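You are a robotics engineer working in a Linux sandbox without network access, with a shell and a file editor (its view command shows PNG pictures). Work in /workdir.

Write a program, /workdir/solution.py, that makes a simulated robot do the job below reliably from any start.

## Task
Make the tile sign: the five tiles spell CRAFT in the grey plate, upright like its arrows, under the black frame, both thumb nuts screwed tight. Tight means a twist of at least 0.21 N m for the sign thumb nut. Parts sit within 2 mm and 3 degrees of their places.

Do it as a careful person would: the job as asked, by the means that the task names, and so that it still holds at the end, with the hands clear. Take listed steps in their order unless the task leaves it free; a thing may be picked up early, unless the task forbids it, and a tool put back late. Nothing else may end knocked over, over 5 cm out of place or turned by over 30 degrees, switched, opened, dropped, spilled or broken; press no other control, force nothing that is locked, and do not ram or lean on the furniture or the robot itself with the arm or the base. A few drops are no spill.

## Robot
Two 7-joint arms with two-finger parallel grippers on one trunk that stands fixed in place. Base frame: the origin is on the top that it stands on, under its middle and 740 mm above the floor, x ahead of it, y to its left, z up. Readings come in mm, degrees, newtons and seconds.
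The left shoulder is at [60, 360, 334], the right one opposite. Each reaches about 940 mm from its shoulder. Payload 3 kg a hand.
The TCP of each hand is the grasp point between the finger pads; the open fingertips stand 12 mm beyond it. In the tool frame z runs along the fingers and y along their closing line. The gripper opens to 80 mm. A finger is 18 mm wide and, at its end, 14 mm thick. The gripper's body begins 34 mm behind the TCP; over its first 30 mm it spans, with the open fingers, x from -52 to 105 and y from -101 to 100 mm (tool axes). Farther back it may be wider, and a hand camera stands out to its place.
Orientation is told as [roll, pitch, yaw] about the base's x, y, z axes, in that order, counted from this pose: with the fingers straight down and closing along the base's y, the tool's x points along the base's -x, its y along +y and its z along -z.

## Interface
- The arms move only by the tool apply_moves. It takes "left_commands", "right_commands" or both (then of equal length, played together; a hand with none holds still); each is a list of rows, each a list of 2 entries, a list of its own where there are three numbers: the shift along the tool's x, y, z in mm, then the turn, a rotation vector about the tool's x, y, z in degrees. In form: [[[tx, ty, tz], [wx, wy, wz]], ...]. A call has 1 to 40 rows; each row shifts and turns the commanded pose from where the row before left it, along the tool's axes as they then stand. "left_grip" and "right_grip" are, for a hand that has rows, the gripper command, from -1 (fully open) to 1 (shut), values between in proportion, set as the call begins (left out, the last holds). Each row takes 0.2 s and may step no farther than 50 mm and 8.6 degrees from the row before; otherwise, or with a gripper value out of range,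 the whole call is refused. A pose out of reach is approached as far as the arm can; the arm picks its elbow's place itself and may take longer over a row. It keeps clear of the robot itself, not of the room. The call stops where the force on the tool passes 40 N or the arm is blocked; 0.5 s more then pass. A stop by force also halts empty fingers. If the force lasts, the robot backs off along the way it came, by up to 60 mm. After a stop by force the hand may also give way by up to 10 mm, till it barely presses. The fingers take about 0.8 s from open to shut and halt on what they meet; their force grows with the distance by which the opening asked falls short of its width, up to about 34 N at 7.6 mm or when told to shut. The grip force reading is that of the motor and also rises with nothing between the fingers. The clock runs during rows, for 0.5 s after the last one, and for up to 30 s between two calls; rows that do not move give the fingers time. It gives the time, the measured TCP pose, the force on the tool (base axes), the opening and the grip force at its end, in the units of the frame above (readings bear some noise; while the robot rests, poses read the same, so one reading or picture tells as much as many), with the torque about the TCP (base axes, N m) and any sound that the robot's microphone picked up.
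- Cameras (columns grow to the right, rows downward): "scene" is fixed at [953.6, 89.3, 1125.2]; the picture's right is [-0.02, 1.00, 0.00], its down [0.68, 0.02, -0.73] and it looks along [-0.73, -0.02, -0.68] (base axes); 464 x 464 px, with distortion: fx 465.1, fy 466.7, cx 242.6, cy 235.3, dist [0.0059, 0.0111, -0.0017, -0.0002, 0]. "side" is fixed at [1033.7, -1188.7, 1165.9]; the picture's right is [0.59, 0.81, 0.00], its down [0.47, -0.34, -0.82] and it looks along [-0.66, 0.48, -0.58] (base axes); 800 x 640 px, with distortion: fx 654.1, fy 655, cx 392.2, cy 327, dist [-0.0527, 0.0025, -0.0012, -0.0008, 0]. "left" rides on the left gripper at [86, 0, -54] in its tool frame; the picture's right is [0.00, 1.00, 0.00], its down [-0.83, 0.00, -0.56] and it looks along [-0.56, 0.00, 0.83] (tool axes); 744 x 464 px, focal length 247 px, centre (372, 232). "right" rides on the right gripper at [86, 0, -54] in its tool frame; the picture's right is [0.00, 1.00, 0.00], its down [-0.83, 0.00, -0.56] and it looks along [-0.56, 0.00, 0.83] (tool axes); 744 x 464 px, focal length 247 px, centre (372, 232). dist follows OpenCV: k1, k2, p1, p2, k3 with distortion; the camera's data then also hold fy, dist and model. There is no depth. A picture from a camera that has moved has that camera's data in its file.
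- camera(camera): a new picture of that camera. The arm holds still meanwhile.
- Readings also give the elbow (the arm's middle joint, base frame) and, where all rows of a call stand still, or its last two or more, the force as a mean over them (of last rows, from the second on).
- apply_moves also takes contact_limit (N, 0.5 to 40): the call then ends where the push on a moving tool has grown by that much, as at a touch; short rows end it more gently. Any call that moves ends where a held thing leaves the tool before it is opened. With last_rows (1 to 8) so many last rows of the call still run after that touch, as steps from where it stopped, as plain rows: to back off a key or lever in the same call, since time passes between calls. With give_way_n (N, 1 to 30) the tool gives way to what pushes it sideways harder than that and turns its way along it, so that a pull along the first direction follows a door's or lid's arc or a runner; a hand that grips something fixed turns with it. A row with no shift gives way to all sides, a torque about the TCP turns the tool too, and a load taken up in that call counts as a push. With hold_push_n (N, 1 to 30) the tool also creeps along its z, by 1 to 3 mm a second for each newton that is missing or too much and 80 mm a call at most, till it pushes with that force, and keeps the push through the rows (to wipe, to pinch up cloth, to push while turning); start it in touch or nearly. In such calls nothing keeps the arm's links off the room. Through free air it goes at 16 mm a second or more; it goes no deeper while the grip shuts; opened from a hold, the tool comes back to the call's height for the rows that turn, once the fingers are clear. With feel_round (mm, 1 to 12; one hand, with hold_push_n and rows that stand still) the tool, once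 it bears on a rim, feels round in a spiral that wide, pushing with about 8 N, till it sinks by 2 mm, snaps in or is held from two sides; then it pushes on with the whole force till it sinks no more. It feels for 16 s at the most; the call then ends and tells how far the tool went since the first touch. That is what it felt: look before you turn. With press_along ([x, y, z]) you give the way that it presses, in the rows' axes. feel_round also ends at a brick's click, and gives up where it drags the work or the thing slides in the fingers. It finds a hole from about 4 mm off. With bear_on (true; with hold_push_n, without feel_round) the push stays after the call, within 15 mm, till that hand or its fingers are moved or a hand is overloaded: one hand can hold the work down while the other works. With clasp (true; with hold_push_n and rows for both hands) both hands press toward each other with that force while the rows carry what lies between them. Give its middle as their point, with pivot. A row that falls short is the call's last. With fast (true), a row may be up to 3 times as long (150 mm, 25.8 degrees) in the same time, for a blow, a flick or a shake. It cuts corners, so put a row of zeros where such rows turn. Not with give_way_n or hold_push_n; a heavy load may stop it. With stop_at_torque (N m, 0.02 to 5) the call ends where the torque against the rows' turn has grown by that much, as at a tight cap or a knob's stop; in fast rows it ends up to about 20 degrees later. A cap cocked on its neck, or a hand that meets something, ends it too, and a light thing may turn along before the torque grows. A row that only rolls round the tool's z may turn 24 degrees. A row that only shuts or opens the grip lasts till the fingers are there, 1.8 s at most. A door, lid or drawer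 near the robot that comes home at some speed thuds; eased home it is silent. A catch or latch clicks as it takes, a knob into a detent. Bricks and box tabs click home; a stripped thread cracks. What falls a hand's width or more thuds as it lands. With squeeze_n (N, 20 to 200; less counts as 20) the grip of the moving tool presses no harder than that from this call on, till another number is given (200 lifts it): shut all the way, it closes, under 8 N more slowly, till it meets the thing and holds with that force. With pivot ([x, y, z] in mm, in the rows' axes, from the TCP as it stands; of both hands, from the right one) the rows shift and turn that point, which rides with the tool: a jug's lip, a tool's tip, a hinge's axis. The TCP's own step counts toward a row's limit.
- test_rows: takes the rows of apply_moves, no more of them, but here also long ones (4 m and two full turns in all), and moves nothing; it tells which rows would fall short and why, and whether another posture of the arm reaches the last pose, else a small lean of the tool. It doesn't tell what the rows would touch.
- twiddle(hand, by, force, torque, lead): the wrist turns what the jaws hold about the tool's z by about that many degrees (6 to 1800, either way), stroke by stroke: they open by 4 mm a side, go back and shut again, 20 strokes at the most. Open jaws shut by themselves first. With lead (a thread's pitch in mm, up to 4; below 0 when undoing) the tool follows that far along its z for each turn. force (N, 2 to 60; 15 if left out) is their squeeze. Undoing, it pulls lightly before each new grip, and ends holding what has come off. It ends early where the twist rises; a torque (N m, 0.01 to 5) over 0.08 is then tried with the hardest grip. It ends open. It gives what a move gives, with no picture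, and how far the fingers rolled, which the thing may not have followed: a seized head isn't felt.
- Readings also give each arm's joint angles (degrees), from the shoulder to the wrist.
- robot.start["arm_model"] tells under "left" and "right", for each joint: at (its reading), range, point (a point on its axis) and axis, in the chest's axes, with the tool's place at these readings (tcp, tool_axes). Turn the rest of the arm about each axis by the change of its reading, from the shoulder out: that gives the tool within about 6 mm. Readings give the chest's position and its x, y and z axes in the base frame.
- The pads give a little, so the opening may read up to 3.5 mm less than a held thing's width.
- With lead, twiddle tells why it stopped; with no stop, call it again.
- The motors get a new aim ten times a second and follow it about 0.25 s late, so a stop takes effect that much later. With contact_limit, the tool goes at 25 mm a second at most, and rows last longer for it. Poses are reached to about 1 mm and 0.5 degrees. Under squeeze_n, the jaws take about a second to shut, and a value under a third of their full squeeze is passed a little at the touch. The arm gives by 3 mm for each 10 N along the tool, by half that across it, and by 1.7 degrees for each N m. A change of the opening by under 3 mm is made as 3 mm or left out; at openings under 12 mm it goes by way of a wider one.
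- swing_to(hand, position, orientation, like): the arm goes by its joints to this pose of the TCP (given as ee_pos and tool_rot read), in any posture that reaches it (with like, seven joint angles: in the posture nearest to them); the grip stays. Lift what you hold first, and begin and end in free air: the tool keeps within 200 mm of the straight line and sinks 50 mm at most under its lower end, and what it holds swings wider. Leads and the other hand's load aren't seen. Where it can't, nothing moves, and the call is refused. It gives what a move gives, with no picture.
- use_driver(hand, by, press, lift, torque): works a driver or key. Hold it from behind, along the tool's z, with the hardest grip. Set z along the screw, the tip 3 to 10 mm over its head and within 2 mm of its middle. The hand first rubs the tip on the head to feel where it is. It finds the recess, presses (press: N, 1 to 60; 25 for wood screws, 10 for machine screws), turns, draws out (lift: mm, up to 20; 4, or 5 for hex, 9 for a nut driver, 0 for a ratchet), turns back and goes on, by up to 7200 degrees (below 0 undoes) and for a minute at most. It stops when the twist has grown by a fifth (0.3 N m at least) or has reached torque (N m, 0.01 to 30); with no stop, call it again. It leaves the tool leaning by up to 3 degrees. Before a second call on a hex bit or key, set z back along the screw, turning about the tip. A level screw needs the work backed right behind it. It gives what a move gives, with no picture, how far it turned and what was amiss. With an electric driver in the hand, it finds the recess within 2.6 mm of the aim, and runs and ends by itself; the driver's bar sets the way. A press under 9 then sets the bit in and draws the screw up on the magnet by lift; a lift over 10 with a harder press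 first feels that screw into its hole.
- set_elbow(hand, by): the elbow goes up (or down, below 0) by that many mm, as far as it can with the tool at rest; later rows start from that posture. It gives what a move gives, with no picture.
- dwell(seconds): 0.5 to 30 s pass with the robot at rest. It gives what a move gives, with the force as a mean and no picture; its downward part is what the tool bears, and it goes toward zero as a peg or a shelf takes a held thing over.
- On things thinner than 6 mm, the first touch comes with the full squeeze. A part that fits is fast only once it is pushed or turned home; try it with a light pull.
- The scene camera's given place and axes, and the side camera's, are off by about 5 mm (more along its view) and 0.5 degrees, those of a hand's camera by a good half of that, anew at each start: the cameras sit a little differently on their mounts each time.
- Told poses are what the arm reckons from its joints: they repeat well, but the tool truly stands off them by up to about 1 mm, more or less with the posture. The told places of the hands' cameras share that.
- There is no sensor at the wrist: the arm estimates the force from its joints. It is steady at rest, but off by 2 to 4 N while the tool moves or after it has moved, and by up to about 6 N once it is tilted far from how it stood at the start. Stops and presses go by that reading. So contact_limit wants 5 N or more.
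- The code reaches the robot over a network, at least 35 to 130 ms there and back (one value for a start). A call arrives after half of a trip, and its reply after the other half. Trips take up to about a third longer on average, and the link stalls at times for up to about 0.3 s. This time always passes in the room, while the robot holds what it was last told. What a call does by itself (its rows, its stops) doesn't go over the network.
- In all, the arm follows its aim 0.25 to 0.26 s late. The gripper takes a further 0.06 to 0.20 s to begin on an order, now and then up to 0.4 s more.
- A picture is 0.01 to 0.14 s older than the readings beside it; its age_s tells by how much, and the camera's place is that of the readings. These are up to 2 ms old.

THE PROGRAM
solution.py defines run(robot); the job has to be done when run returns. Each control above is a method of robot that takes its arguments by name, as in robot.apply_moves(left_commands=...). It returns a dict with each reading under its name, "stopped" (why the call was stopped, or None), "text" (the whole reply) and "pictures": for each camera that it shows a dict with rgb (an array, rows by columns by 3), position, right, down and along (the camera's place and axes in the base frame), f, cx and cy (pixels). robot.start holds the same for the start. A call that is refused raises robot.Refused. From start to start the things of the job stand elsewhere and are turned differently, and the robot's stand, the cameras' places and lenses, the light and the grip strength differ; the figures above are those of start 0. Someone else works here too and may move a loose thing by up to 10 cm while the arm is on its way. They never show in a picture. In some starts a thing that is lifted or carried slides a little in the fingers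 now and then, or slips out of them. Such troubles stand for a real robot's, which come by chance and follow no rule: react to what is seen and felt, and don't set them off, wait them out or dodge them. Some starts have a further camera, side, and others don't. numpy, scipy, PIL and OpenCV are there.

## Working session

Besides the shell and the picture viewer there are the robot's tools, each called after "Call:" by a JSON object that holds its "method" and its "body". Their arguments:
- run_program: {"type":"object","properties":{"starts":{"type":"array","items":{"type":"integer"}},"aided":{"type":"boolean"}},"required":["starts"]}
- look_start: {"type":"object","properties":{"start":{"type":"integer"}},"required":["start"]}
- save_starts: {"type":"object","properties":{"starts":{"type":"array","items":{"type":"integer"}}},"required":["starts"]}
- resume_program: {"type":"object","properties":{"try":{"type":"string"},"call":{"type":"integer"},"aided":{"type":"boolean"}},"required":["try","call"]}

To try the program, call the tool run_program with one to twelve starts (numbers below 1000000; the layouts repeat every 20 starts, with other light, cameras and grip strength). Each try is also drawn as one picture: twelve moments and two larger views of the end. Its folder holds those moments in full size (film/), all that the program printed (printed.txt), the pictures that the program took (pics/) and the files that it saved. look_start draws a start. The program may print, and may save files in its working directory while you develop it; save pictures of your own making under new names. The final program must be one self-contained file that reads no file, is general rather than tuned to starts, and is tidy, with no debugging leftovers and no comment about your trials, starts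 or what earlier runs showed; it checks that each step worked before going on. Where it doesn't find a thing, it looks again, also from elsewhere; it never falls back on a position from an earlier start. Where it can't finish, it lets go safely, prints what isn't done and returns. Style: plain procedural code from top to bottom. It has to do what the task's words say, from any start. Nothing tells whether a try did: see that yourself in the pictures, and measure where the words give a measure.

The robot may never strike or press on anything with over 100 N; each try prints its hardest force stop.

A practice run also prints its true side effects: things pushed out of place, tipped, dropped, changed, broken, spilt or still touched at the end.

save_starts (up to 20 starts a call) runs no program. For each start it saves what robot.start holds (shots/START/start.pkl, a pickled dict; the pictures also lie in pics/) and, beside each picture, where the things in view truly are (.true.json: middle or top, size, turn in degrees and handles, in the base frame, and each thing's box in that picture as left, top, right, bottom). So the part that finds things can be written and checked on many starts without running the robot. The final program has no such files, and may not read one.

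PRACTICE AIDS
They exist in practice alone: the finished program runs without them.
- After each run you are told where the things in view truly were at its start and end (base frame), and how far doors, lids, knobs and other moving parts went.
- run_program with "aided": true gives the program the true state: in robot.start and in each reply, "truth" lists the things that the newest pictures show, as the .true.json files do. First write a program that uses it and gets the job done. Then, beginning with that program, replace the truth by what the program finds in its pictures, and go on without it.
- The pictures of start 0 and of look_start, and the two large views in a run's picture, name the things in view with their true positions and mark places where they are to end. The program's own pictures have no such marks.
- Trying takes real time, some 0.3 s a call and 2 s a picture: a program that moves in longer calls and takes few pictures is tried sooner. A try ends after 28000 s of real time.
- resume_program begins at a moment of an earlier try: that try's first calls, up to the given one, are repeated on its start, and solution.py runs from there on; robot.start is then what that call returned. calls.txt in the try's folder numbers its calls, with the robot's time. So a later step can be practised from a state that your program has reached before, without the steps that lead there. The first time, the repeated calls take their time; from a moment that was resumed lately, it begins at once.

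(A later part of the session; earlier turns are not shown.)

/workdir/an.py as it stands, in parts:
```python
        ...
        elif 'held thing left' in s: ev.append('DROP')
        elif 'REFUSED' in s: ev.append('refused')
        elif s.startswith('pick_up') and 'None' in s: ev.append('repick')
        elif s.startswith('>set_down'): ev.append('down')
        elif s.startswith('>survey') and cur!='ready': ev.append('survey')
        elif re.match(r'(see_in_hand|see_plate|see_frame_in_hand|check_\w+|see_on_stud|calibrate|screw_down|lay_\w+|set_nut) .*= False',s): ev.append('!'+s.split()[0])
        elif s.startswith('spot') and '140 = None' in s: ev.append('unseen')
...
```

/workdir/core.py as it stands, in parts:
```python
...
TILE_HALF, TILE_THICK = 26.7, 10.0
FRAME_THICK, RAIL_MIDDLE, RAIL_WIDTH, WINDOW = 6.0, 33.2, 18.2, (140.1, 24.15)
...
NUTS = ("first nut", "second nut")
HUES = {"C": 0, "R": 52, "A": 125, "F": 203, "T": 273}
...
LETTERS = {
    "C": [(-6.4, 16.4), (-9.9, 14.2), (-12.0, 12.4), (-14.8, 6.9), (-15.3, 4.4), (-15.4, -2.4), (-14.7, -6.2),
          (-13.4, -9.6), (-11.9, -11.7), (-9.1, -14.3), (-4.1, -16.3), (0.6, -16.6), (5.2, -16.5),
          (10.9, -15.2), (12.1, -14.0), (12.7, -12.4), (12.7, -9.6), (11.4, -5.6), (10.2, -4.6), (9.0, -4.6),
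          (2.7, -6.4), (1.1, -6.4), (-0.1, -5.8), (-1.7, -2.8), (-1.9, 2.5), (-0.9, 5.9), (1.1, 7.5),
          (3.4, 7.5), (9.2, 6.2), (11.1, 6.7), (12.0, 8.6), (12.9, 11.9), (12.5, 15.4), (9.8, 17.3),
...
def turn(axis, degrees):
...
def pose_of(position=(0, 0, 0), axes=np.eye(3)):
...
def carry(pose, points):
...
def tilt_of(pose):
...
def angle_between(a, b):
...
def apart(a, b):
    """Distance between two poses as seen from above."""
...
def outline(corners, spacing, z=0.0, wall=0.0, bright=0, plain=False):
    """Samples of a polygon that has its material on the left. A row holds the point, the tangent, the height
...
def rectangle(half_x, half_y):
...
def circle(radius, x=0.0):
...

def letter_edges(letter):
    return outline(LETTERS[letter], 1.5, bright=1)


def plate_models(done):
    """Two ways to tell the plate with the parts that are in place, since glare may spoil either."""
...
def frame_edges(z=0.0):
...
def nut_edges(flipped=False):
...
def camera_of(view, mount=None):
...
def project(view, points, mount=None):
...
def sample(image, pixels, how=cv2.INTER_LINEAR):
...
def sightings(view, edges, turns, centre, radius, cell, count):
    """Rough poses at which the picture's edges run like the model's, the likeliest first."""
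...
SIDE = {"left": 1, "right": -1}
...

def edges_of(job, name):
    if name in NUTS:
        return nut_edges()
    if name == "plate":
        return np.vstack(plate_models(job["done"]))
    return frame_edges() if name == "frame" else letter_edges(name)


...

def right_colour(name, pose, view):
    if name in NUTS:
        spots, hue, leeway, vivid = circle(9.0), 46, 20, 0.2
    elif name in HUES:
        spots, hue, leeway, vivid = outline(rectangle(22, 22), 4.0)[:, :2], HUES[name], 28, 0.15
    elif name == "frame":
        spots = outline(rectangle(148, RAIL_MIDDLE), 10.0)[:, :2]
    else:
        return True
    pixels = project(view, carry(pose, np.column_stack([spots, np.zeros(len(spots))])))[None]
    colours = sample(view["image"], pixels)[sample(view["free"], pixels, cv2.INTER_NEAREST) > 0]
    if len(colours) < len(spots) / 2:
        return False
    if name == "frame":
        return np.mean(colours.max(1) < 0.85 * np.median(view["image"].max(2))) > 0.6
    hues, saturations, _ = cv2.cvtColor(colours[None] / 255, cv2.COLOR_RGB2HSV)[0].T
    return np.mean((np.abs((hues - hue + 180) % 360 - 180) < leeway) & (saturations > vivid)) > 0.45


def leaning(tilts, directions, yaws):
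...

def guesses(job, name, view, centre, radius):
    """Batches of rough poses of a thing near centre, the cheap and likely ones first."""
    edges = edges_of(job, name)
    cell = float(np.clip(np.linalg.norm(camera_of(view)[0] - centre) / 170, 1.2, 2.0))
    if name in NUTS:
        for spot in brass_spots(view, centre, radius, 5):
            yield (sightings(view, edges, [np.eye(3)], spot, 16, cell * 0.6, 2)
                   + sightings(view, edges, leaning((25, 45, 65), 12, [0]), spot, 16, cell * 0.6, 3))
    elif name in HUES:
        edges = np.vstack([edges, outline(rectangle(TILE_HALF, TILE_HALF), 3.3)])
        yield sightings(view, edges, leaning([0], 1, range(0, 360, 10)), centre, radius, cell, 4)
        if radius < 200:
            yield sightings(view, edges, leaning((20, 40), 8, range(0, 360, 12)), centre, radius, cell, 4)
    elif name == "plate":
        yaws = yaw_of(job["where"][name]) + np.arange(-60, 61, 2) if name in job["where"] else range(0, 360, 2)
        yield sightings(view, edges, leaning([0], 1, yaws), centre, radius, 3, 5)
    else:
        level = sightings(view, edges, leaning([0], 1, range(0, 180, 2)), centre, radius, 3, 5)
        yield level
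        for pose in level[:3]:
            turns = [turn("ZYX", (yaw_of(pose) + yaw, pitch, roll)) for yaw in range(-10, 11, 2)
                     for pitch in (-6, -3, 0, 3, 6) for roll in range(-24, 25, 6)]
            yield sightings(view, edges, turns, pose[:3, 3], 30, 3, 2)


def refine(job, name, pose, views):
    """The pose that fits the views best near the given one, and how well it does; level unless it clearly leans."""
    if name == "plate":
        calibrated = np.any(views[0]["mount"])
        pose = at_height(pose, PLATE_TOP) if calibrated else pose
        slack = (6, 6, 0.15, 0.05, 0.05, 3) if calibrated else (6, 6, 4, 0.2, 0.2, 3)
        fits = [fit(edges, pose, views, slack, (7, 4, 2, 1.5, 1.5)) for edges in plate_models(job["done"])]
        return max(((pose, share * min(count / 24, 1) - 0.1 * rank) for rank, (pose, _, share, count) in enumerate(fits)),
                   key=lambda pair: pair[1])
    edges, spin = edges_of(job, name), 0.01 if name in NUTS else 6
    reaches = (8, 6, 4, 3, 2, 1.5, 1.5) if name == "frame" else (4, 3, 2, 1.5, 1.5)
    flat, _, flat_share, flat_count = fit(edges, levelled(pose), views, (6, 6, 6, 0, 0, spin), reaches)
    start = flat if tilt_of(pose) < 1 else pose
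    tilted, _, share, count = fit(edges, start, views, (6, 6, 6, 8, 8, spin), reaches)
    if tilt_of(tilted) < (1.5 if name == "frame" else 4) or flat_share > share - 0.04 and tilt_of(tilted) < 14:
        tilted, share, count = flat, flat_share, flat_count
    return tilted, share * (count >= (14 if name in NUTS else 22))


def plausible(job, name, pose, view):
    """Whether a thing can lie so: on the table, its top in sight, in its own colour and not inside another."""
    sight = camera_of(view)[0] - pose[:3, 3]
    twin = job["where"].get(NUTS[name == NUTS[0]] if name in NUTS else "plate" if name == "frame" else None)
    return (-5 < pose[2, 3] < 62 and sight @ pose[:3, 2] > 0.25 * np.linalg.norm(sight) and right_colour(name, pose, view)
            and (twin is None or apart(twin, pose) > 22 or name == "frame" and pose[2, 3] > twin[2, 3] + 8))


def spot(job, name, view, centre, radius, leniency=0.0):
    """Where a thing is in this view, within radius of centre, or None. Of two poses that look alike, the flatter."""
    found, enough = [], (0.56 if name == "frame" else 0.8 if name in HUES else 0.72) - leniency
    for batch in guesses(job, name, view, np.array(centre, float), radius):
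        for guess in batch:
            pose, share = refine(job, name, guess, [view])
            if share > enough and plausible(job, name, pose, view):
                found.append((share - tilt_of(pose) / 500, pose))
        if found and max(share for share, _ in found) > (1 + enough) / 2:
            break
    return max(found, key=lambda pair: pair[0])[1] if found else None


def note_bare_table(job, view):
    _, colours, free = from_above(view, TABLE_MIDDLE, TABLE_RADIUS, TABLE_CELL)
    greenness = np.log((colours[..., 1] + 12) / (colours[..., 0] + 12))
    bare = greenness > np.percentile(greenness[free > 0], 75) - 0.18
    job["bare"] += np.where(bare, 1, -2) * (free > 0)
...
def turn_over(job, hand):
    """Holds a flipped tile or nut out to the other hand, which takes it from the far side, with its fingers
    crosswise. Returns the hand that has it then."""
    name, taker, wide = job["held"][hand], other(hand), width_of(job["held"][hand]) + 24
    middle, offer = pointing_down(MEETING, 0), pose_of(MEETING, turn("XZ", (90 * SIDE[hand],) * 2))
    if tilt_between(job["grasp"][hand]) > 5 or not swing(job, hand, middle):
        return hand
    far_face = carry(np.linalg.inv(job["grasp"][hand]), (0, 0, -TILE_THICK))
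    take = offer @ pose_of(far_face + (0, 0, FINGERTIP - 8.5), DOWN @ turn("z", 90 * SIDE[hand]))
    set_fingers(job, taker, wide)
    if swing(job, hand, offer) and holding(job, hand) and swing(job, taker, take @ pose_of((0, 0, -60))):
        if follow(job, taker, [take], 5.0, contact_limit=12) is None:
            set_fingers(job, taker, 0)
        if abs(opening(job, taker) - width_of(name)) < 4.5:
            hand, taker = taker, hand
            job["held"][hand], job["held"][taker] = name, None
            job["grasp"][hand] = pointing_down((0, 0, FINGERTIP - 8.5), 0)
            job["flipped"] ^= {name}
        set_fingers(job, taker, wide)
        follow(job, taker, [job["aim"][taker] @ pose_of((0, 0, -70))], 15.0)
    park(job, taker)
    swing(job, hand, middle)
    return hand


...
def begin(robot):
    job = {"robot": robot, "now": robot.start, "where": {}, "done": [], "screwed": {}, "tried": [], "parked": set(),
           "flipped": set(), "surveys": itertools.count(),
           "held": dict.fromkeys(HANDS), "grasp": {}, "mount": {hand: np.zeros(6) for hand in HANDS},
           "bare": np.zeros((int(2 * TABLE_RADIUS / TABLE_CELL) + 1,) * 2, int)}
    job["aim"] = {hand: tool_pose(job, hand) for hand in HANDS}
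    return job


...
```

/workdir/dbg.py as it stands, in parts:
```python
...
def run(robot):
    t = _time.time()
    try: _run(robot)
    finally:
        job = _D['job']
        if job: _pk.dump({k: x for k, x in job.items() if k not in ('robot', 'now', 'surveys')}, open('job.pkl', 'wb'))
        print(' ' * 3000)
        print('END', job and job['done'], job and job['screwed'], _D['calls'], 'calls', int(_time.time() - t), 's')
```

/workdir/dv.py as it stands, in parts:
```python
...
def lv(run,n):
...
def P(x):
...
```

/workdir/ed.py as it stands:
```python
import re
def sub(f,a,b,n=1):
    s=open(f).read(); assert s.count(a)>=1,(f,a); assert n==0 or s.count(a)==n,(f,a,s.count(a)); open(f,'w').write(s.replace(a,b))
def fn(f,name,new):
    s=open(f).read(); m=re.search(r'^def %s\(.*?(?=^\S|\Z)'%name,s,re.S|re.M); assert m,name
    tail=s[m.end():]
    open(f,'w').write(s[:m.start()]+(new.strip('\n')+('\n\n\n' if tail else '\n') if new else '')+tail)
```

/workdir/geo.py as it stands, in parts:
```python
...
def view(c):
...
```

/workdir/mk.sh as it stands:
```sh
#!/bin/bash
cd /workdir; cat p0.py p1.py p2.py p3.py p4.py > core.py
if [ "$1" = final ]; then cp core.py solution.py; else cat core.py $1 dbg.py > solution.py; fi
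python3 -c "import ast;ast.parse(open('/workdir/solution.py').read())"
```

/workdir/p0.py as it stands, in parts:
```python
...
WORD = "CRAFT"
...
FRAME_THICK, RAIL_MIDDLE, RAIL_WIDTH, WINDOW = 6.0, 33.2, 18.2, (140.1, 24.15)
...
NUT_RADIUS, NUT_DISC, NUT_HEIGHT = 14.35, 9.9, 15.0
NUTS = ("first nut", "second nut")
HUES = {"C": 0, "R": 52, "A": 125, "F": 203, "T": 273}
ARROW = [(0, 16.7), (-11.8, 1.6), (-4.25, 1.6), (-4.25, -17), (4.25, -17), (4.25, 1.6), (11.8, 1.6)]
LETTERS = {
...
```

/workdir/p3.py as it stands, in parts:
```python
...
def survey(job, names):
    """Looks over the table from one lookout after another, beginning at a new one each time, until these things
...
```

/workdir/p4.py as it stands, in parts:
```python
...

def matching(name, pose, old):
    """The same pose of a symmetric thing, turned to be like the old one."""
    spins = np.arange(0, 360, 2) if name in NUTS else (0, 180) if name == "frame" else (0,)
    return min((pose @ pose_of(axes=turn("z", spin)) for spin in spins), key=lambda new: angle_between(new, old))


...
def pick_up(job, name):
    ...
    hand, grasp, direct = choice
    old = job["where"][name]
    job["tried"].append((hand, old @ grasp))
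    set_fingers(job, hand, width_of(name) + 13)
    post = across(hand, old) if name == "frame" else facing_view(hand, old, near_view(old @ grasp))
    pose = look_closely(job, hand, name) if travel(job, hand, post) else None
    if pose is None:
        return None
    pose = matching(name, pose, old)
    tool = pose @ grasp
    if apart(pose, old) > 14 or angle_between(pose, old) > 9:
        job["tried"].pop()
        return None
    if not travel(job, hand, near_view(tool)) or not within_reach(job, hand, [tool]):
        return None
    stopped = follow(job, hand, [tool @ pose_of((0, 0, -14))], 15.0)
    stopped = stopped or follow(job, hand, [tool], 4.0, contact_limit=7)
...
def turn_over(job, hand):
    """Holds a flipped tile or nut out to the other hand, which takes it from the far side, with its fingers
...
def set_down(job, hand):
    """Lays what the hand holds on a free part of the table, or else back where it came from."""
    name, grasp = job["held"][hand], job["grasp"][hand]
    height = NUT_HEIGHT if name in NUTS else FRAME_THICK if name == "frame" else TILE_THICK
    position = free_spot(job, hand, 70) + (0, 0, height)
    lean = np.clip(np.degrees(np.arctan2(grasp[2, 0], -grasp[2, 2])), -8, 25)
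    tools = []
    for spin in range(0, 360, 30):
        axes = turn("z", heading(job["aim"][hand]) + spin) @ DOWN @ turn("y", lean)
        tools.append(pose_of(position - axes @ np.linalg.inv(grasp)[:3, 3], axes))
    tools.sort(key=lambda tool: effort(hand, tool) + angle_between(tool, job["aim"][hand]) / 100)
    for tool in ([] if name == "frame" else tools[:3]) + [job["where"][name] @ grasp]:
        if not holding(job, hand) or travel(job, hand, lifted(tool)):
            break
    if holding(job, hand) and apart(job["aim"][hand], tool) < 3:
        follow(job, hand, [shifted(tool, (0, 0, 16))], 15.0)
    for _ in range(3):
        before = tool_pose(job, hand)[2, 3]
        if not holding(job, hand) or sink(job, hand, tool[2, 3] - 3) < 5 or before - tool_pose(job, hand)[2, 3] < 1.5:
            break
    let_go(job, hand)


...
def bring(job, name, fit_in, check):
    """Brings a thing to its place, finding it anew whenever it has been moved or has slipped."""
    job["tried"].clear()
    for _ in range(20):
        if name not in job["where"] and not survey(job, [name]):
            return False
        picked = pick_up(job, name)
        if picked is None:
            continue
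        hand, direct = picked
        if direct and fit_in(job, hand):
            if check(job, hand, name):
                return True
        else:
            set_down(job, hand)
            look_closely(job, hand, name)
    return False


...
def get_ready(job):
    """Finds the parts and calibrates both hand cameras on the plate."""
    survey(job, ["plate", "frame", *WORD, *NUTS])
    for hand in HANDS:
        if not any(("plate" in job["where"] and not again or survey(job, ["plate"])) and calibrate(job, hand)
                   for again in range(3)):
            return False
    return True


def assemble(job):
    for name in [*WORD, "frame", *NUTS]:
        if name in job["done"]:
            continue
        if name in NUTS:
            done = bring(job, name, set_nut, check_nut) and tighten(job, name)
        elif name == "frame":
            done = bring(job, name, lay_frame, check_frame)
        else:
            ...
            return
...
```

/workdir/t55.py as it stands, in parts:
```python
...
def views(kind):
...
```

View /workdir/runs/037_start126/film.png

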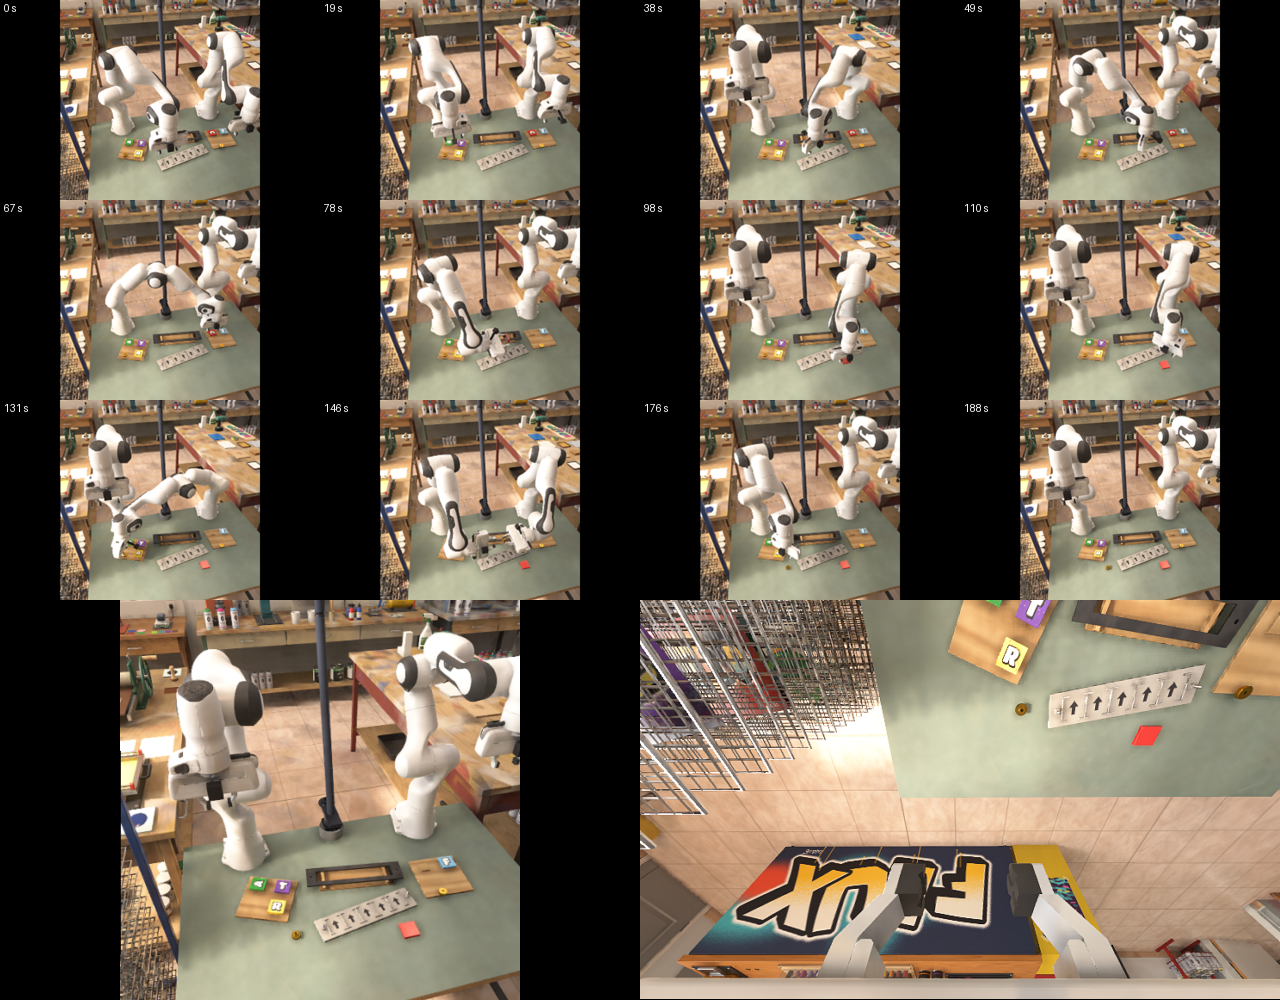

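```bash
cd /workdir && cat > e74.py <<'EOF'
from ed import *
sub('p4.py','''turn("XZ", (90 * SIDE[hand],) * 2))''','''turn("XZ", SIDE[hand] * np.array([90, 135])))''')
fn('p1.py','letter_edges','''def tile_edges(letter, flipped=False):
    if flipped:
        return outline(rectangle(TILE_HALF, TILE_HALF), 1.5, wall=TILE_THICK, plain=True)
    return outline(LETTERS[letter], 1.5, bright=1)
''')
fn('p3.py','edges_of','''def edges_of(job, name, flipped=False):
    if name == "plate":
        return np.vstack(plate_models(job["done"]))
    return frame_edges() if name == "frame" else nut_edges(flipped) if name in NUTS else tile_edges(name, flipped)
''')
sub('p3.py','def right_colour(name, pose, view):','def right_colour(name, flipped, pose, view):')
sub('p3.py','''        spots, hue, leeway, vivid = outline(rectangle(22, 22), 4.0)[:, :2], HUES[name], 28, 0.15
''','''        spots = np.vstack([circle(5.0), circle(11.0)]) if flipped else outline(rectangle(22, 22), 4.0)[:, :2]
        hue, leeway, vivid = HUES[name], 28, 0.15
''')
sub('p3.py','''(saturations > vivid)) > 0.45''','''(saturations > vivid)) > (0.8 if flipped else 0.45)''')
sub('p3.py','''def guesses(job, name, view, centre, radius):''','''def guesses(job, name, flipped, view, centre, radius):''')
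sub('p3.py','''    edges = edges_of(job, name)
    cell =''','''    edges = edges_of(job, name, flipped)
    cell =''')
sub('p3.py','''        edges = np.vstack([edges, outline(rectangle(TILE_HALF, TILE_HALF), 3.3)])
        yield sightings(view, edges, leaning([0], 1, range(0, 360, 10)), centre, radius, cell, 4)
        if radius < 200:
            yield sightings(view, edges, leaning((20, 40), 8, range(0, 360, 12)), centre, radius, cell, 4)
''','''        edges = edges if flipped else np.vstack([edges, outline(rectangle(TILE_HALF, TILE_HALF), 3.3)])
        period = 90 if flipped else 360
        yield sightings(view, edges, leaning([0], 1, range(0, period, 10)), centre, radius, cell, 8 if flipped else 4)
        if radius < 200:
            yield sightings(view, edges, leaning((20, 40), 8, range(0, period, 12)), centre, radius, cell, 4)
''')
sub('p3.py','def refine(job, name, pose, views):','def refine(job, name, pose, views, flipped=False):')
sub('p3.py','edges, spin = edges_of(job, name), 0.01','edges, spin = edges_of(job, name, flipped), 0.01')
fn('p3.py','plausible','''def plausible(job, name, pose, view):
    """Whether a thing can lie so: on the table, its top in sight and not inside another."""
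    sight = camera_of(view)[0] - pose[:3, 3]
    twin = job["where"].get(NUTS[name == NUTS[0]] if name in NUTS else "plate" if name == "frame" else None)
    return (-5 < pose[2, 3] < 62 and sight @ pose[:3, 2] > 0.25 * np.linalg.norm(sight)
            and (twin is None or apart(twin, pose) > 22 or name == "frame" and pose[2, 3] > twin[2, 3] + 8))
''')
fn('p3.py','spot','''def spot(job, name, view, centre, radius, leniency=0.0):
    """Where a thing is in this view, within radius of centre, or None. Of two poses that look alike, the flatter.
    Notes whether a tile or nut lies flipped; its origin is then the middle of the broad face that is up."""
    found, enough = [], (0.56 if name == "frame" else 0.8 if name in HUES else 0.72) - leniency
    for flipped in (False,) if name in ("plate", "frame") else (False, True):
        for batch in guesses(job, name, flipped, view, np.array(centre, float), radius):
            for guess in batch:
                pose, share = refine(job, name, guess, [view], flipped)
                if share > enough and plausible(job, name, pose, view) and right_colour(name, flipped, pose, view):
                    found.append((share - tilt_of(pose) / 500, pose, flipped))
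            if any(share > (1 + enough) / 2 for share, _, _ in found):
                break
    if not found:
        return None
    _, pose, job["flipped"][name] = max(found, key=lambda entry: entry[0])
    return pose
''')
sub('p4.py','''job["flipped"] ^= {name}''','''job["flipped"][name] = False''')
sub('p4.py','"flipped": set()','"flipped": {}')
EOF
python3 e74.py && ./mk.sh && grep -n "letter_edges\|right_colour" core.py && cat > t73.py <<'EOF'
from dv import *
import time
_r=refine
LOG=[]
def refine(job,name,pose,views,flipped=False):
    r=_r(job,name,pose,views,flipped); LOG.append((flipped,r[1],r[0],plausible(job,name,r[0],views[0]) and right_colour(name,flipped,r[0],views[0]))); return r
import dv; dv.refine=refine
def show(run,n,name,c,rad):
    v,d=lv(run,n); job=d['job']; job['flipped']={}; job['where'].pop(name,None); LOG.clear(); t=time.time()
    p=spot(job,name,v,c,rad)
    b=[max([(round(float(s),2),P(q)) for f,s,q,ok in LOG if f==k and ok],default=None) for k in (False,True)]
    print(run,n,name,rad,P(p),job['flipped'],b,'%.1fs'%(time.time()-t))
    return v,p
if __name__=='__main__':
  for n in (30,33,38,41,43):
    for rad in (25,140,300): show('037_start126',n,'C',(530,125,12),rad)
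  for n in (74,77,82,85,87):
    for rad in (25,300): show('037_start126',n,'second nut',(459,-235,15),rad)
  start={331:(424.2,-199.7,10),353:(526.4,160.2,10),366:(572,196,10),376:(572,196,10),405:(523.5,160.1,10),410:(523.5,160.1,10),415:(523.5,160.1,10),418:(523.5,160.1,10),371:(572,196,10),379:(572,196,10),382:(572,196,10),421:(523.5,160.1,10)}
  for n,p in start.items(): show('036_start129',n,'second nut',np.array(p)+(0,0,5),25)
  show('036_start129',324,'second nut',(444,-247,18),140)
EOF
python3 t73.py
```

```text
647:def right_colour(name, flipped, pose, view):
733:                if share > enough and plausible(job, name, pose, view) and right_colour(name, flipped, pose, view):
037_start126 30 C 25 [531.3 124.8 9.4|-0.8 t0.0] {'C': True} [(0.0, '[539.6 125.0 12.0|90.0 t0.0]'), (0.93, '[531.3 124.8 9.4|-0.8 t0.0]')] 0.8s
037_start126 30 C 140 [531.3 124.8 9.4|-0.8 t0.0] {'C': True} [(0.0, '[539.6 125.0 12.0|90.0 t0.0]'), (0.93, '[531.3 124.8 9.4|-0.8 t0.0]')] 2.9s
037_start126 30 C 300 [531.3 124.8 9.4|-0.8 t0.0] {'C': True} [(0.0, '[528.8 125.0 12.0|90.0 t0.0]'), (0.93, '[531.3 124.8 9.4|-0.8 t0.0]')] 1.4s
037_start126 33 C 25 [531.1 125.2 9.6|-0.6 t0.0] {'C': True} [(0.0, '[539.6 123.8 12.0|90.0 t0.0]'), (1.0, '[531.1 125.2 9.6|-0.6 t0.0]')] 0.8s
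037_start126 33 C 140 [531.1 125.2 9.6|-0.6 t0.0] {'C': True} [(0.0, '[539.6 123.8 12.0|90.0 t0.0]'), (1.0, '[531.1 125.2 9.6|-0.6 t0.0]')] 2.7s
037_start126 33 C 300 [531.1 125.2 9.6|-0.6 t0.0] {'C': True} [(0.0, '[530.0 123.8 12.0|-90.0 t0.0]'), (1.0, '[531.1 125.2 9.6|-0.6 t0.0]')] 1.4s
037_start126 38 C 25 None {} [(0.0, '[530.0 149.0 12.0|12.0 t40.0]'), (0.68, '[530.8 124.9 9.8|-0.6 t0.0]')] 1.0s
037_start126 38 C 140 None {} [(0.0, '[530.0 126.2 12.0|-90.0 t0.0]'), (0.68, '[530.8 124.9 9.8|-0.6 t0.0]')] 3.5s
037_start126 38 C 300 None {} [(0.0, '[530.0 126.2 12.0|-90.0 t0.0]'), (0.68, '[530.8 124.9 9.8|-0.6 t0.0]')] 1.4s
037_start126 41 C 25 [530.1 125.4 8.1|-0.6 t0.0] {'C': True} [(0.0, '[539.6 123.8 12.0|-90.0 t0.0]'), (0.99, '[530.1 125.4 8.1|-0.6 t0.0]')] 0.8s
037_start126 41 C 140 [530.1 125.4 8.1|-0.6 t0.0] {'C': True} [(0.0, '[532.4 122.6 12.0|0.0 t20.0]'), (0.99, '[530.1 125.4 8.1|-0.6 t0.0]')] 2.7s
037_start126 41 C 300 [530.1 125.4 8.1|-0.6 t0.0] {'C': True} [(0.0, '[531.2 123.8 12.0|0.0 t0.0]'), (0.99, '[530.1 125.4 8.1|-0.6 t0.0]')] 1.3s
037_start126 43 C 25 [533.8 124.8 3.3|-0.3 t5.4] {'C': True} [(0.0, '[542.8 137.0 11.8|-169.1 t39.9]'), (0.88, '[526.6 124.4 12.2|-0.3 t40.6]')] 0.7s
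037_start126 43 C 140 [533.8 124.8 3.3|-0.3 t5.4] {'C': True} [(0.0, '[530.0 125.0 12.0|-90.0 t0.0]'), (0.88, '[526.6 124.4 12.2|-0.3 t40.6]')] 1.8s
037_start126 43 C 300 [533.8 124.8 3.3|-0.3 t5.4] {'C': True} [(0.0, '[530.0 125.0 12.0|-90.0 t0.0]'), (0.82, '[533.8 124.8 3.3|-0.3 t5.4]')] 0.7s
037_start126 74 second nut 25 [459.2 -234.6 11.7|-0.0 t0.0] {'second nut': True} [(0.73, '[459.5 -234.6 11.3|-0.0 t0.0]'), (0.78, '[459.2 -234.6 11.7|-0.0 t0.0]')] 0.2s
037_start126 74 second nut 300 [459.2 -234.6 11.7|-0.0 t0.0] {'second nut': True} [(0.73, '[459.5 -234.6 11.3|-0.0 t0.0]'), (0.78, '[459.2 -234.6 11.7|-0.0 t0.0]')] 1.0s
037_start126 77 second nut 25 [459.4 -235.7 11.8|0.0 t0.0] {'second nut': True} [(0.79, '[460.2 -235.0 10.4|0.0 t0.0]'), (0.93, '[459.4 -235.7 11.8|0.0 t0.0]')] 0.2s
037_start126 77 second nut 300 [459.4 -235.7 11.8|0.0 t0.0] {'second nut': True} [(0.79, '[460.2 -235.0 10.4|0.0 t0.0]'), (0.93, '[459.4 -235.7 11.8|0.0 t0.0]')] 0.7s
037_start126 82 second nut 25 [459.8 -233.8 11.8|-0.0 t0.0] {'second nut': True} [(0.72, '[459.8 -233.8 11.6|0.0 t0.0]'), (0.79, '[459.8 -233.8 11.8|-0.0 t0.0]')] 0.2s
037_start126 82 second nut 300 [459.8 -233.8 11.8|-0.0 t0.0] {'second nut': True} [(0.72, '[459.8 -233.8 11.6|0.0 t0.0]'), (0.79, '[459.8 -233.8 11.8|-0.0 t0.0]')] 1.0s
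037_start126 85 second nut 25 [460.9 -236.0 12.2|0.0 t0.0] {'second nut': True} [(0.81, '[461.0 -236.1 15.7|0.1 t12.8]'), (0.87, '[460.9 -236.0 12.2|0.0 t0.0]')] 0.2s
037_start126 85 second nut 300 [460.9 -236.0 12.2|0.0 t0.0] {'second nut': True} [(0.81, '[461.0 -236.1 15.7|0.1 t12.8]'), (0.87, '[460.9 -236.0 12.2|0.0 t0.0]')] 0.7s
037_start126 87 second nut 25 [461.6 -235.0 9.7|0.0 t7.1] {'second nut': False} [(1.0, '[461.6 -235.0 9.7|0.0 t7.1]'), (0.78, '[460.3 -235.0 12.1|0.0 t0.0]')] 0.2s
037_start126 87 second nut 300 [461.6 -235.0 9.7|0.0 t7.3] {'second nut': False} [(1.0, '[461.6 -235.0 9.7|0.0 t7.3]'), (0.78, '[460.3 -235.0 11.8|0.0 t0.0]')] 0.2s
036_start129 331 second nut 25 [423.9 -200.2 11.6|0.0 t0.0] {'second nut': True} [(0.79, '[424.2 -199.8 10.8|0.0 t0.0]'), (0.85, '[423.9 -200.2 11.6|0.0 t0.0]')] 0.2s
036_start129 353 second nut 25 [526.3 160.2 11.5|-0.0 t0.0] {'second nut': True} [(0.72, '[526.4 160.2 11.5|-0.0 t0.0]'), (0.79, '[526.3 160.2 11.5|-0.0 t0.0]')] 0.2s
036_start129 366 second nut 25 [572.5 196.5 11.2|0.0 t0.0] {'second nut': True} [(0.7, '[572.4 196.7 11.4|0.0 t0.0]'), (0.85, '[572.5 196.5 11.2|0.0 t0.0]')] 0.2s
036_start129 376 second nut 25 [572.9 197.0 12.1|-0.0 t0.0] {'second nut': True} [(0.69, '[572.9 196.8 11.7|0.0 t0.0]'), (0.86, '[572.9 197.0 12.1|-0.0 t0.0]')] 0.2s
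036_start129 405 second nut 25 [523.4 160.1 11.4|-0.0 t0.0] {'second nut': True} [(0.79, '[523.5 160.1 11.3|0.0 t0.0]'), (0.92, '[523.4 160.1 11.4|-0.0 t0.0]')] 0.2s
036_start129 410 second nut 25 [523.8 160.2 11.1|0.0 t0.0] {'second nut': True} [(0.73, '[523.7 160.4 11.3|0.0 t0.0]'), (0.79, '[523.8 160.2 11.1|0.0 t0.0]')] 0.2s
036_start129 415 second nut 25 [524.1 158.9 11.2|0.0 t10.5] {'second nut': False} [(0.8, '[524.1 158.9 11.2|0.0 t10.5]'), (0.77, '[523.6 160.7 13.6|0.0 t0.0]')] 0.2s
036_start129 418 second nut 25 [523.2 159.2 12.6|-0.0 t0.0] {'second nut': True} [(0.71, '[523.5 159.3 11.9|-0.0 t0.0]'), (0.97, '[523.2 159.2 12.6|-0.0 t0.0]')] 0.2s
036_start129 371 second nut 25 [572.2 196.8 13.6|0.0 t0.0] {'second nut': True} [(0.73, '[573.1 194.8 11.0|0.5 t10.7]'), (0.91, '[572.2 196.8 13.7|0.0 t0.0]')] 0.2s
036_start129 379 second nut 25 [572.0 196.3 11.7|0.0 t0.0] {'second nut': True} [(0.69, '[572.0 196.3 11.6|0.0 t0.0]'), (0.89, '[572.0 196.3 11.7|0.0 t0.0]')] 0.2s
036_start129 382 second nut 25 [573.2 196.0 12.3|-0.0 t0.0] {'second nut': False} [(0.84, '[572.2 191.7 7.8|-0.5 t26.0]'), (0.75, '[573.2 196.2 12.8|-0.0 t0.0]')] 0.2s
036_start129 421 second nut 25 [524.3 159.3 12.0|-0.0 t0.0] {'second nut': False} [(1.0, '[524.3 159.3 12.0|-0.0 t0.0]'), (0.88, '[524.2 159.6 12.3|0.0 t0.0]')] 0.1s
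036_start129 324 second nut 140 [424.1 -198.5 13.7|-0.0 t0.0] {'second nut': False} [(0.96, '[424.1 -198.5 13.7|-0.0 t0.0]'), None] 0.3s
```

```bash
cd /workdir && cat > e75.py <<'EOF'
from ed import *
fn('p3.py','right_colour','''def right_colour(name, flipped, pose, view):
    """Whether a thing's top has its colour; a flipped tile has to be plain all over."""
    plain = flipped and name in HUES
    if name in NUTS:
        spots, hue, leeway, vivid = circle(9.0), 46, 20, 0.2
    elif name in HUES:
        spots = np.vstack([outline(rectangle(half, half), 4.0)[:, :2] for half in (range(2, 23, 4) if plain else [22])])
        hue, leeway, vivid = HUES[name], 28, 0.15
    elif name == "frame":
        spots = outline(rectangle(148, RAIL_MIDDLE), 10.0)[:, :2]
    else:
        return True
    pixels = project(view, carry(pose, np.column_stack([spots, np.zeros(len(spots))])))[None]
    colours = sample(view["image"], pixels)[sample(view["free"], pixels, cv2.INTER_NEAREST) > 0]
    if len(colours) < len(spots) / 2:
        return False
    if name == "frame":
        return np.mean(colours.max(1) < 0.85 * np.median(view["image"].max(2))) > 0.6
    hues, saturations, values = cv2.cvtColor(colours[None] / 255, cv2.COLOR_RGB2HSV)[0].T
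    alike = (np.abs((hues - hue + 180) % 360 - 180) < leeway) & (saturations > vivid)
    if plain:
        return np.mean(alike & (saturations > 0.7 * np.median(saturations)) & (values > 0.7 * np.median(values))) > 0.93
    return np.mean(alike) > 0.45
''')
fn('p3.py','spot','''def spot(job, name, view, centre, radius, leniency=0.0):
    """Where a thing is in this view, within radius of centre, or None. Of two poses that look alike, the flatter.
    Notes whether a tile or nut lies flipped; its origin is then the middle of the broad face that is up."""
    found = []
    for flipped in (False, True):
        if flipped and (name in ("plate", "frame") or name in HUES and found):
            break
        enough = (0.56 if name == "frame" else 0.8 if name in HUES and not flipped else 0.72) - leniency
        for batch in guesses(job, name, flipped, view, np.array(centre, float), radius):
            for guess in batch:
                pose, share = refine(job, name, guess, [view], flipped)
                if share > enough and plausible(job, name, pose, view) and right_colour(name, flipped, pose, view):
                    found.append((share - tilt_of(pose) / 500, pose, flipped))
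            if any(share > (1 + enough) / 2 for share, _, _ in found):
                break
    if not found:
        return None
    _, pose, job["flipped"][name] = max(found, key=lambda entry: entry[0])
    return pose
''')
EOF
python3 e75.py && ./mk.sh && cat > t74.py <<'EOF'
import re,glob
from dv import *
_r=refine
LOG=[]
def rf(job,name,pose,views,flipped=False):
    r=_r(job,name,pose,views,flipped); LOG.append((flipped,r[1]-tilt_of(r[0])/500,r[0],plausible(job,name,r[0],views[0]) and right_colour(name,flipped,r[0],views[0]))); return r
import dv; dv.refine=rf
out=[]
for rd in sorted(glob.glob('runs/03[356]_*')):
    for l in open(rd+'/printed.txt'):
        m=re.match(r' *spot  (\w+ nut) v(\d+) \[(.*?)\] 25 = P\[(.*?)\|.* t(.*)\]',l)
        if not m or ('129' in rd and int(m[2])>320): continue
        v,d=lv(rd[5:],int(m[2])); job=d['job']; job['flipped']={}; job['where'].pop(m[1],None); LOG.clear()
        p=spot(job,m[1],v,np.array(m[3].split(),float),25)
        b=[max([s for f,s,q,ok in LOG if f==k and ok],default=0) for k in (False,True)]
        out.append((round(b[0]-b[1],2),round(b[0],2),rd[5:],m[2],m[4],m[5],round(v['tool'][2,3])))
out.sort(); print(len(out))
for o in out[:22]: print(*o)
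print(np.percentile([o[0] for o in out],[10,25,50,75]))
EOF
python3 t74.py
```

```text
61
0.3 0.97 036_start126 282 332.4 -368.3 22.8 0.0 66
0.33 0.86 033_start20 375 311.7 401.2 22.4 0.0 66
0.34 0.82 036_start132 215 373.9 442.4 22.1 0.0 66
0.36 0.93 035_start22 367 260.2 -272.4 22.6 0.0 66
0.37 0.9 033_start16 300 406.9 -396.0 22.8 0.0 66
0.38 0.89 035_start40 305 350.2 -348.5 22.6 0.0 66
0.38 0.93 035_start40 236 310.3 400.1 22.2 0.0 66
0.39 0.89 035_start27 341 383.4 442.9 22.6 0.0 67
0.39 0.9 035_start38 316 284.2 -380.6 22.8 0.0 66
0.39 0.93 033_start20 442 349.7 -348.4 22.3 0.0 66
0.4 0.97 036_start126 204 422.2 298.2 23.0 0.0 66
0.41 0.86 033_start16 207 364.7 323.2 22.4 0.0 66
0.41 0.86 033_start18 242 251.6 -332.1 22.1 0.0 66
0.41 0.89 033_start1 292 359.9 -476.6 22.6 0.0 66
0.42 0.87 035_start23 291 256.7 -348.6 23.2 0.0 66
0.42 0.93 035_start28 257 290.2 -377.8 24.6 0.0 66
0.43 0.93 036_start131 229 373.0 394.9 23.3 0.0 66
0.43 0.97 033_start17 211 411.1 312.6 22.9 0.0 66
0.44 0.88 036_start129 313 371.6 -384.7 19.1 44.5 66
0.44 0.89 033_start13 221 362.9 446.2 22.9 0.0 66
0.44 0.96 036_start135 223 282.5 313.2 22.7 0.0 66
0.45 0.93 033_start1 222 405.3 316.7 22.3 0.0 66
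[0.38 0.42 0.46 0.49]
```

```bash
cd /workdir && cat > e76.py <<'EOF'
from ed import *
sub('p3.py','''found.append((share - tilt_of(pose) / 500, pose, flipped))''','''found.append((share - tilt_of(pose) / 500 + 0.15 * flipped, pose, flipped))''')
sub('p3.py','''    """Where a thing is in this view, within radius of centre, or None. Of two poses that look alike, the flatter.
    Notes whether a tile or nut lies flipped; its origin is then the middle of the broad face that is up."""''','''    """Where a thing is in this view, within radius of centre, or None. Of two poses that look alike, the flatter.
    Notes whether a tile or nut lies flipped, allowing for the faint edges of a nut's boss. The origin of a flipped
    thing is the middle of the broad face that is up."""''')
# grasps and turning over
sub('p4.py','''    spins = np.arange(0, 360, 2) if name in NUTS else (0, 180) if name == "frame" else (0,)
    return min((pose @ pose_of(axes=turn("z", spin)) for spin in spins), key=lambda new: angle_between(new, old))
''','''    period = 2 if name in NUTS else 180 if name == "frame" else 90 if job["flipped"][name] else 360
    return min((pose @ pose_of(axes=turn("z", spin)) for spin in range(0, 360, period)),
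               key=lambda new: angle_between(new, old))
''')
sub('p4.py','def matching(name, pose, old):','def matching(job, name, pose, old):')
sub('p4.py','pose = matching(name, pose, old)','pose = matching(job, name, pose, old)')
sub('p4.py','''        hand, direct = picked
        if direct''','''        hand, direct = picked
        if job["flipped"][name]:
            hand, direct = turn_over(job, hand), False
        if direct''')
sub('p4.py','''    height = NUT_HEIGHT if name in NUTS else FRAME_THICK if name == "frame" else TILE_THICK
''','''    height = FRAME_THICK if name == "frame" else TILE_THICK if name in HUES or job["flipped"][name] else NUT_HEIGHT
''')
sub('p4.py','"flipped": {}','"flipped": dict.fromkeys(PARTS, False)')
sub('p4.py','''survey(job, ["plate", "frame", *WORD, *NUTS])''','''survey(job, ["plate", *PARTS])''')
sub('p4.py','''[*WORD, "frame", *NUTS]''','PARTS',2)
sub('p0.py','''NUTS = ("first nut", "second nut")
''','''NUTS = ("first nut", "second nut")
PARTS = (*WORD, "frame", *NUTS)
''')
EOF
python3 e76.py && ./mk.sh && python3 t73.py | grep nut | cut -c1-100 | awk '{print $1,$2,$5,$(NF-4),$(NF-3),$11,$12,$13}' | head -0; python3 t73.py | grep nut | grep -c "True}"; python3 t73.py | grep -v "True}" | cut -c1-170; cat > t75.py <<'EOF'
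import re,glob
from dv import *
n=0
for rd in sorted(glob.glob('runs/03[356]_*')):
    for l in open(rd+'/printed.txt'):
        m=re.match(r' *spot  ([CRAFT]) v(\d+) [\[(](.*?)[\])] (\d+)( [\d.]+)? = None',l)
        if not m: continue
        v,d=lv(rd[5:],int(m[2])); job=d['job']; job['flipped']={}; job['where'].pop(m[1],None)
        p=spot(job,m[1],v,np.array(m[3].split(),float),int(m[4]),0.12); n+=1
        if p is not None: print(rd,l.strip(),P(p),job['flipped'])
print(n)
EOF
time python3 t75.py
```

```text
20
037_start126 38 C 25 None {} [(0.0, '[530.0 149.0 12.0|12.0 t40.0]'), (0.68, '[530.8 124.9 9.8|-0.6 t0.0]')] 1.1s
037_start126 38 C 140 None {} [(0.0, '[530.0 126.2 12.0|-90.0 t0.0]'), (0.68, '[530.8 124.9 9.8|-0.6 t0.0]')] 3.9s
037_start126 38 C 300 None {} [(0.0, '[530.0 126.2 12.0|-90.0 t0.0]'), (0.68, '[530.8 124.9 9.8|-0.6 t0.0]')] 1.6s
037_start126 87 second nut 25 [461.6 -235.0 9.7|0.0 t7.1] {'second nut': False} [(1.0, '[461.6 -235.0 9.7|0.0 t7.1]'), (0.78, '[460.3 -235.0 12.1|0.0 t0.0]')] 0.2s
037_start126 87 second nut 300 [461.6 -235.0 9.7|0.0 t7.3] {'second nut': False} [(1.0, '[461.6 -235.0 9.7|0.0 t7.3]'), (0.78, '[460.3 -235.0 11.8|0.0 t0.0]')] 0.2s
036_start129 324 second nut 140 [424.1 -198.5 13.7|-0.0 t0.0] {'second nut': False} [(0.96, '[424.1 -198.5 13.7|-0.0 t0.0]'), None] 0.4s
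93
real	1m47.233s
user	1m42.688s
sys	0m1.716s
```

```bash
cd /workdir && tail -3 runs/037_start126/calls.txt | cut -c1-150; python3 res.py 037_start126 end 'job["flipped"]=dict.fromkeys(PARTS,False)
survey(job,["C","second nut"])
assemble(job)
for hand in HANDS: park(job,hand)'
```

```text
115 186.5 s swing_to
116 186.6 s camera
117 188.2 s swing_to
```

Call:
{"method": "resume_program", "body": {"try": "037_start126", "call": 117, "aided": true}}

```text
start 126: the program ran to its end; ended at 801 s after 417 calls; force stops 0; side effects: none; picture: runs/038_start126/film.png
truly, at the start (base frame, mm): sign plate middle [435.0, 12.0, 19.0], turned 100.0 degrees; purple letter tile middle [262.0, -245.0, 20.0], turned 68.0 degrees; green letter tile middle [228.0, -328.0, 20.0], turned 158.0 degrees; yellow letter tile middle [345.0, -279.0, 20.0], turned 68.0 degrees; red letter tile middle [290.0, 288.0, 20.0], turned -3.0 degrees; blue letter tile middle [295.0, 378.0, 20.0], turned 87.0 degrees; sign frame middle [266.0, 18.0, 23.0], turned 82.0 degrees; sign thumb nut middle [332.0, -368.0, 16.0], turned -37.0 degrees; sign thumb nut middle [421.0, 298.0, 16.0], turned 47.0 degrees; right tile board middle [338.0, 330.0, 8.0], turned 87.0 degrees; left tile board middle [286.0, -304.0, 8.0], turned 68.0 degrees; frame rest board middle [266.0, 18.0, 10.0], turned 82.0 degrees
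truly, at the end (base frame, mm): sign plate middle [435.0, 11.0, 19.0], turned 100.0 degrees; purple letter tile middle [415.0, 125.0, 16.0], turned 100.0 degrees; green letter tile middle [435.0, 11.0, 16.0], turned 100.0 degrees; yellow letter tile middle [445.0, -45.0, 16.0], turned 100.0 degrees; red letter tile middle [455.0, -103.0, 16.0], turned 100.0 degrees; blue letter tile middle [425.0, 68.0, 16.0], turned 100.0 degrees; sign frame middle [434.0, 12.0, 24.0], turned 100.0 degrees; sign thumb nut middle [463.0, -146.0, 34.0], turned -122.0 degrees; sign thumb nut middle [407.0, 169.0, 34.0], turned -133.0 degrees; first print browser page middle [287.0, 742.0, 553.0], turned to -44.0 degrees (shut -55.0, open 55.0); second print browser page middle [304.0, 807.0, 553.0], turned to -36.0 degrees (shut -55.0, open 55.0)
truly, parts that move: first print browser page turns from -55 (shut) to 55 (open) degrees: -44 at the start, -44 to -44 on the way, -44 at the end; second print browser page turns from -55 (shut) to 55 (open) degrees: -36 at the start, -36 to -36 on the way, -36 at the end
                                                                                                                                                                                                                                                                                                                                                                                                                                                                                                                                                                                                                                                                                                                                                                                                                                                                                                                                                                                                                                                                                                                                                                                                                                                                                                                                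                                                                                                                                                                                                                                                                                                                                                                                                                                                                                                                                                                                                                                                                                                                                                                                                                                                                                                                                                                                                                                                                                                                                              
END ['C', 'R', 'A', 'F', 'T', 'frame', 'first nut', 'second nut'] {'first nut': 1, 'second nut': -1} 417 calls 760 s
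```

```bash
cd /workdir && python3 an.py 038 && sed -i "s/' ' \* 3000/'\\\\n' * 0 + ' ' * 3000/" dbg.py && sed -i "s/        elif s.startswith('>set_down')/        elif s.startswith('>turn_over'): ev.append('FLIP')\n        elif 'passed its limit' in s: ev.append('F40')\n        elif s.startswith('>set_down')/; s/        elif 'REFUSED' in s: ev.append('refused')/        elif 'REFUSED' in s: pass/; s/(see_in_hand|see_plate/(see_plate/" an.py && ./mk.sh
```

```text
038_start126 C:repick,unseen,down,unseen,!see_in_hand | R:!see_in_hand | T:!see_in_hand | frame:sink-0.5,sink-0.1 | first:sink7.4,sink3.1 | t-first:tw*6 | second:repick,refused,down,sink-0.2,unseen,repick*2,sink3.7 | t-second:tw*5
```

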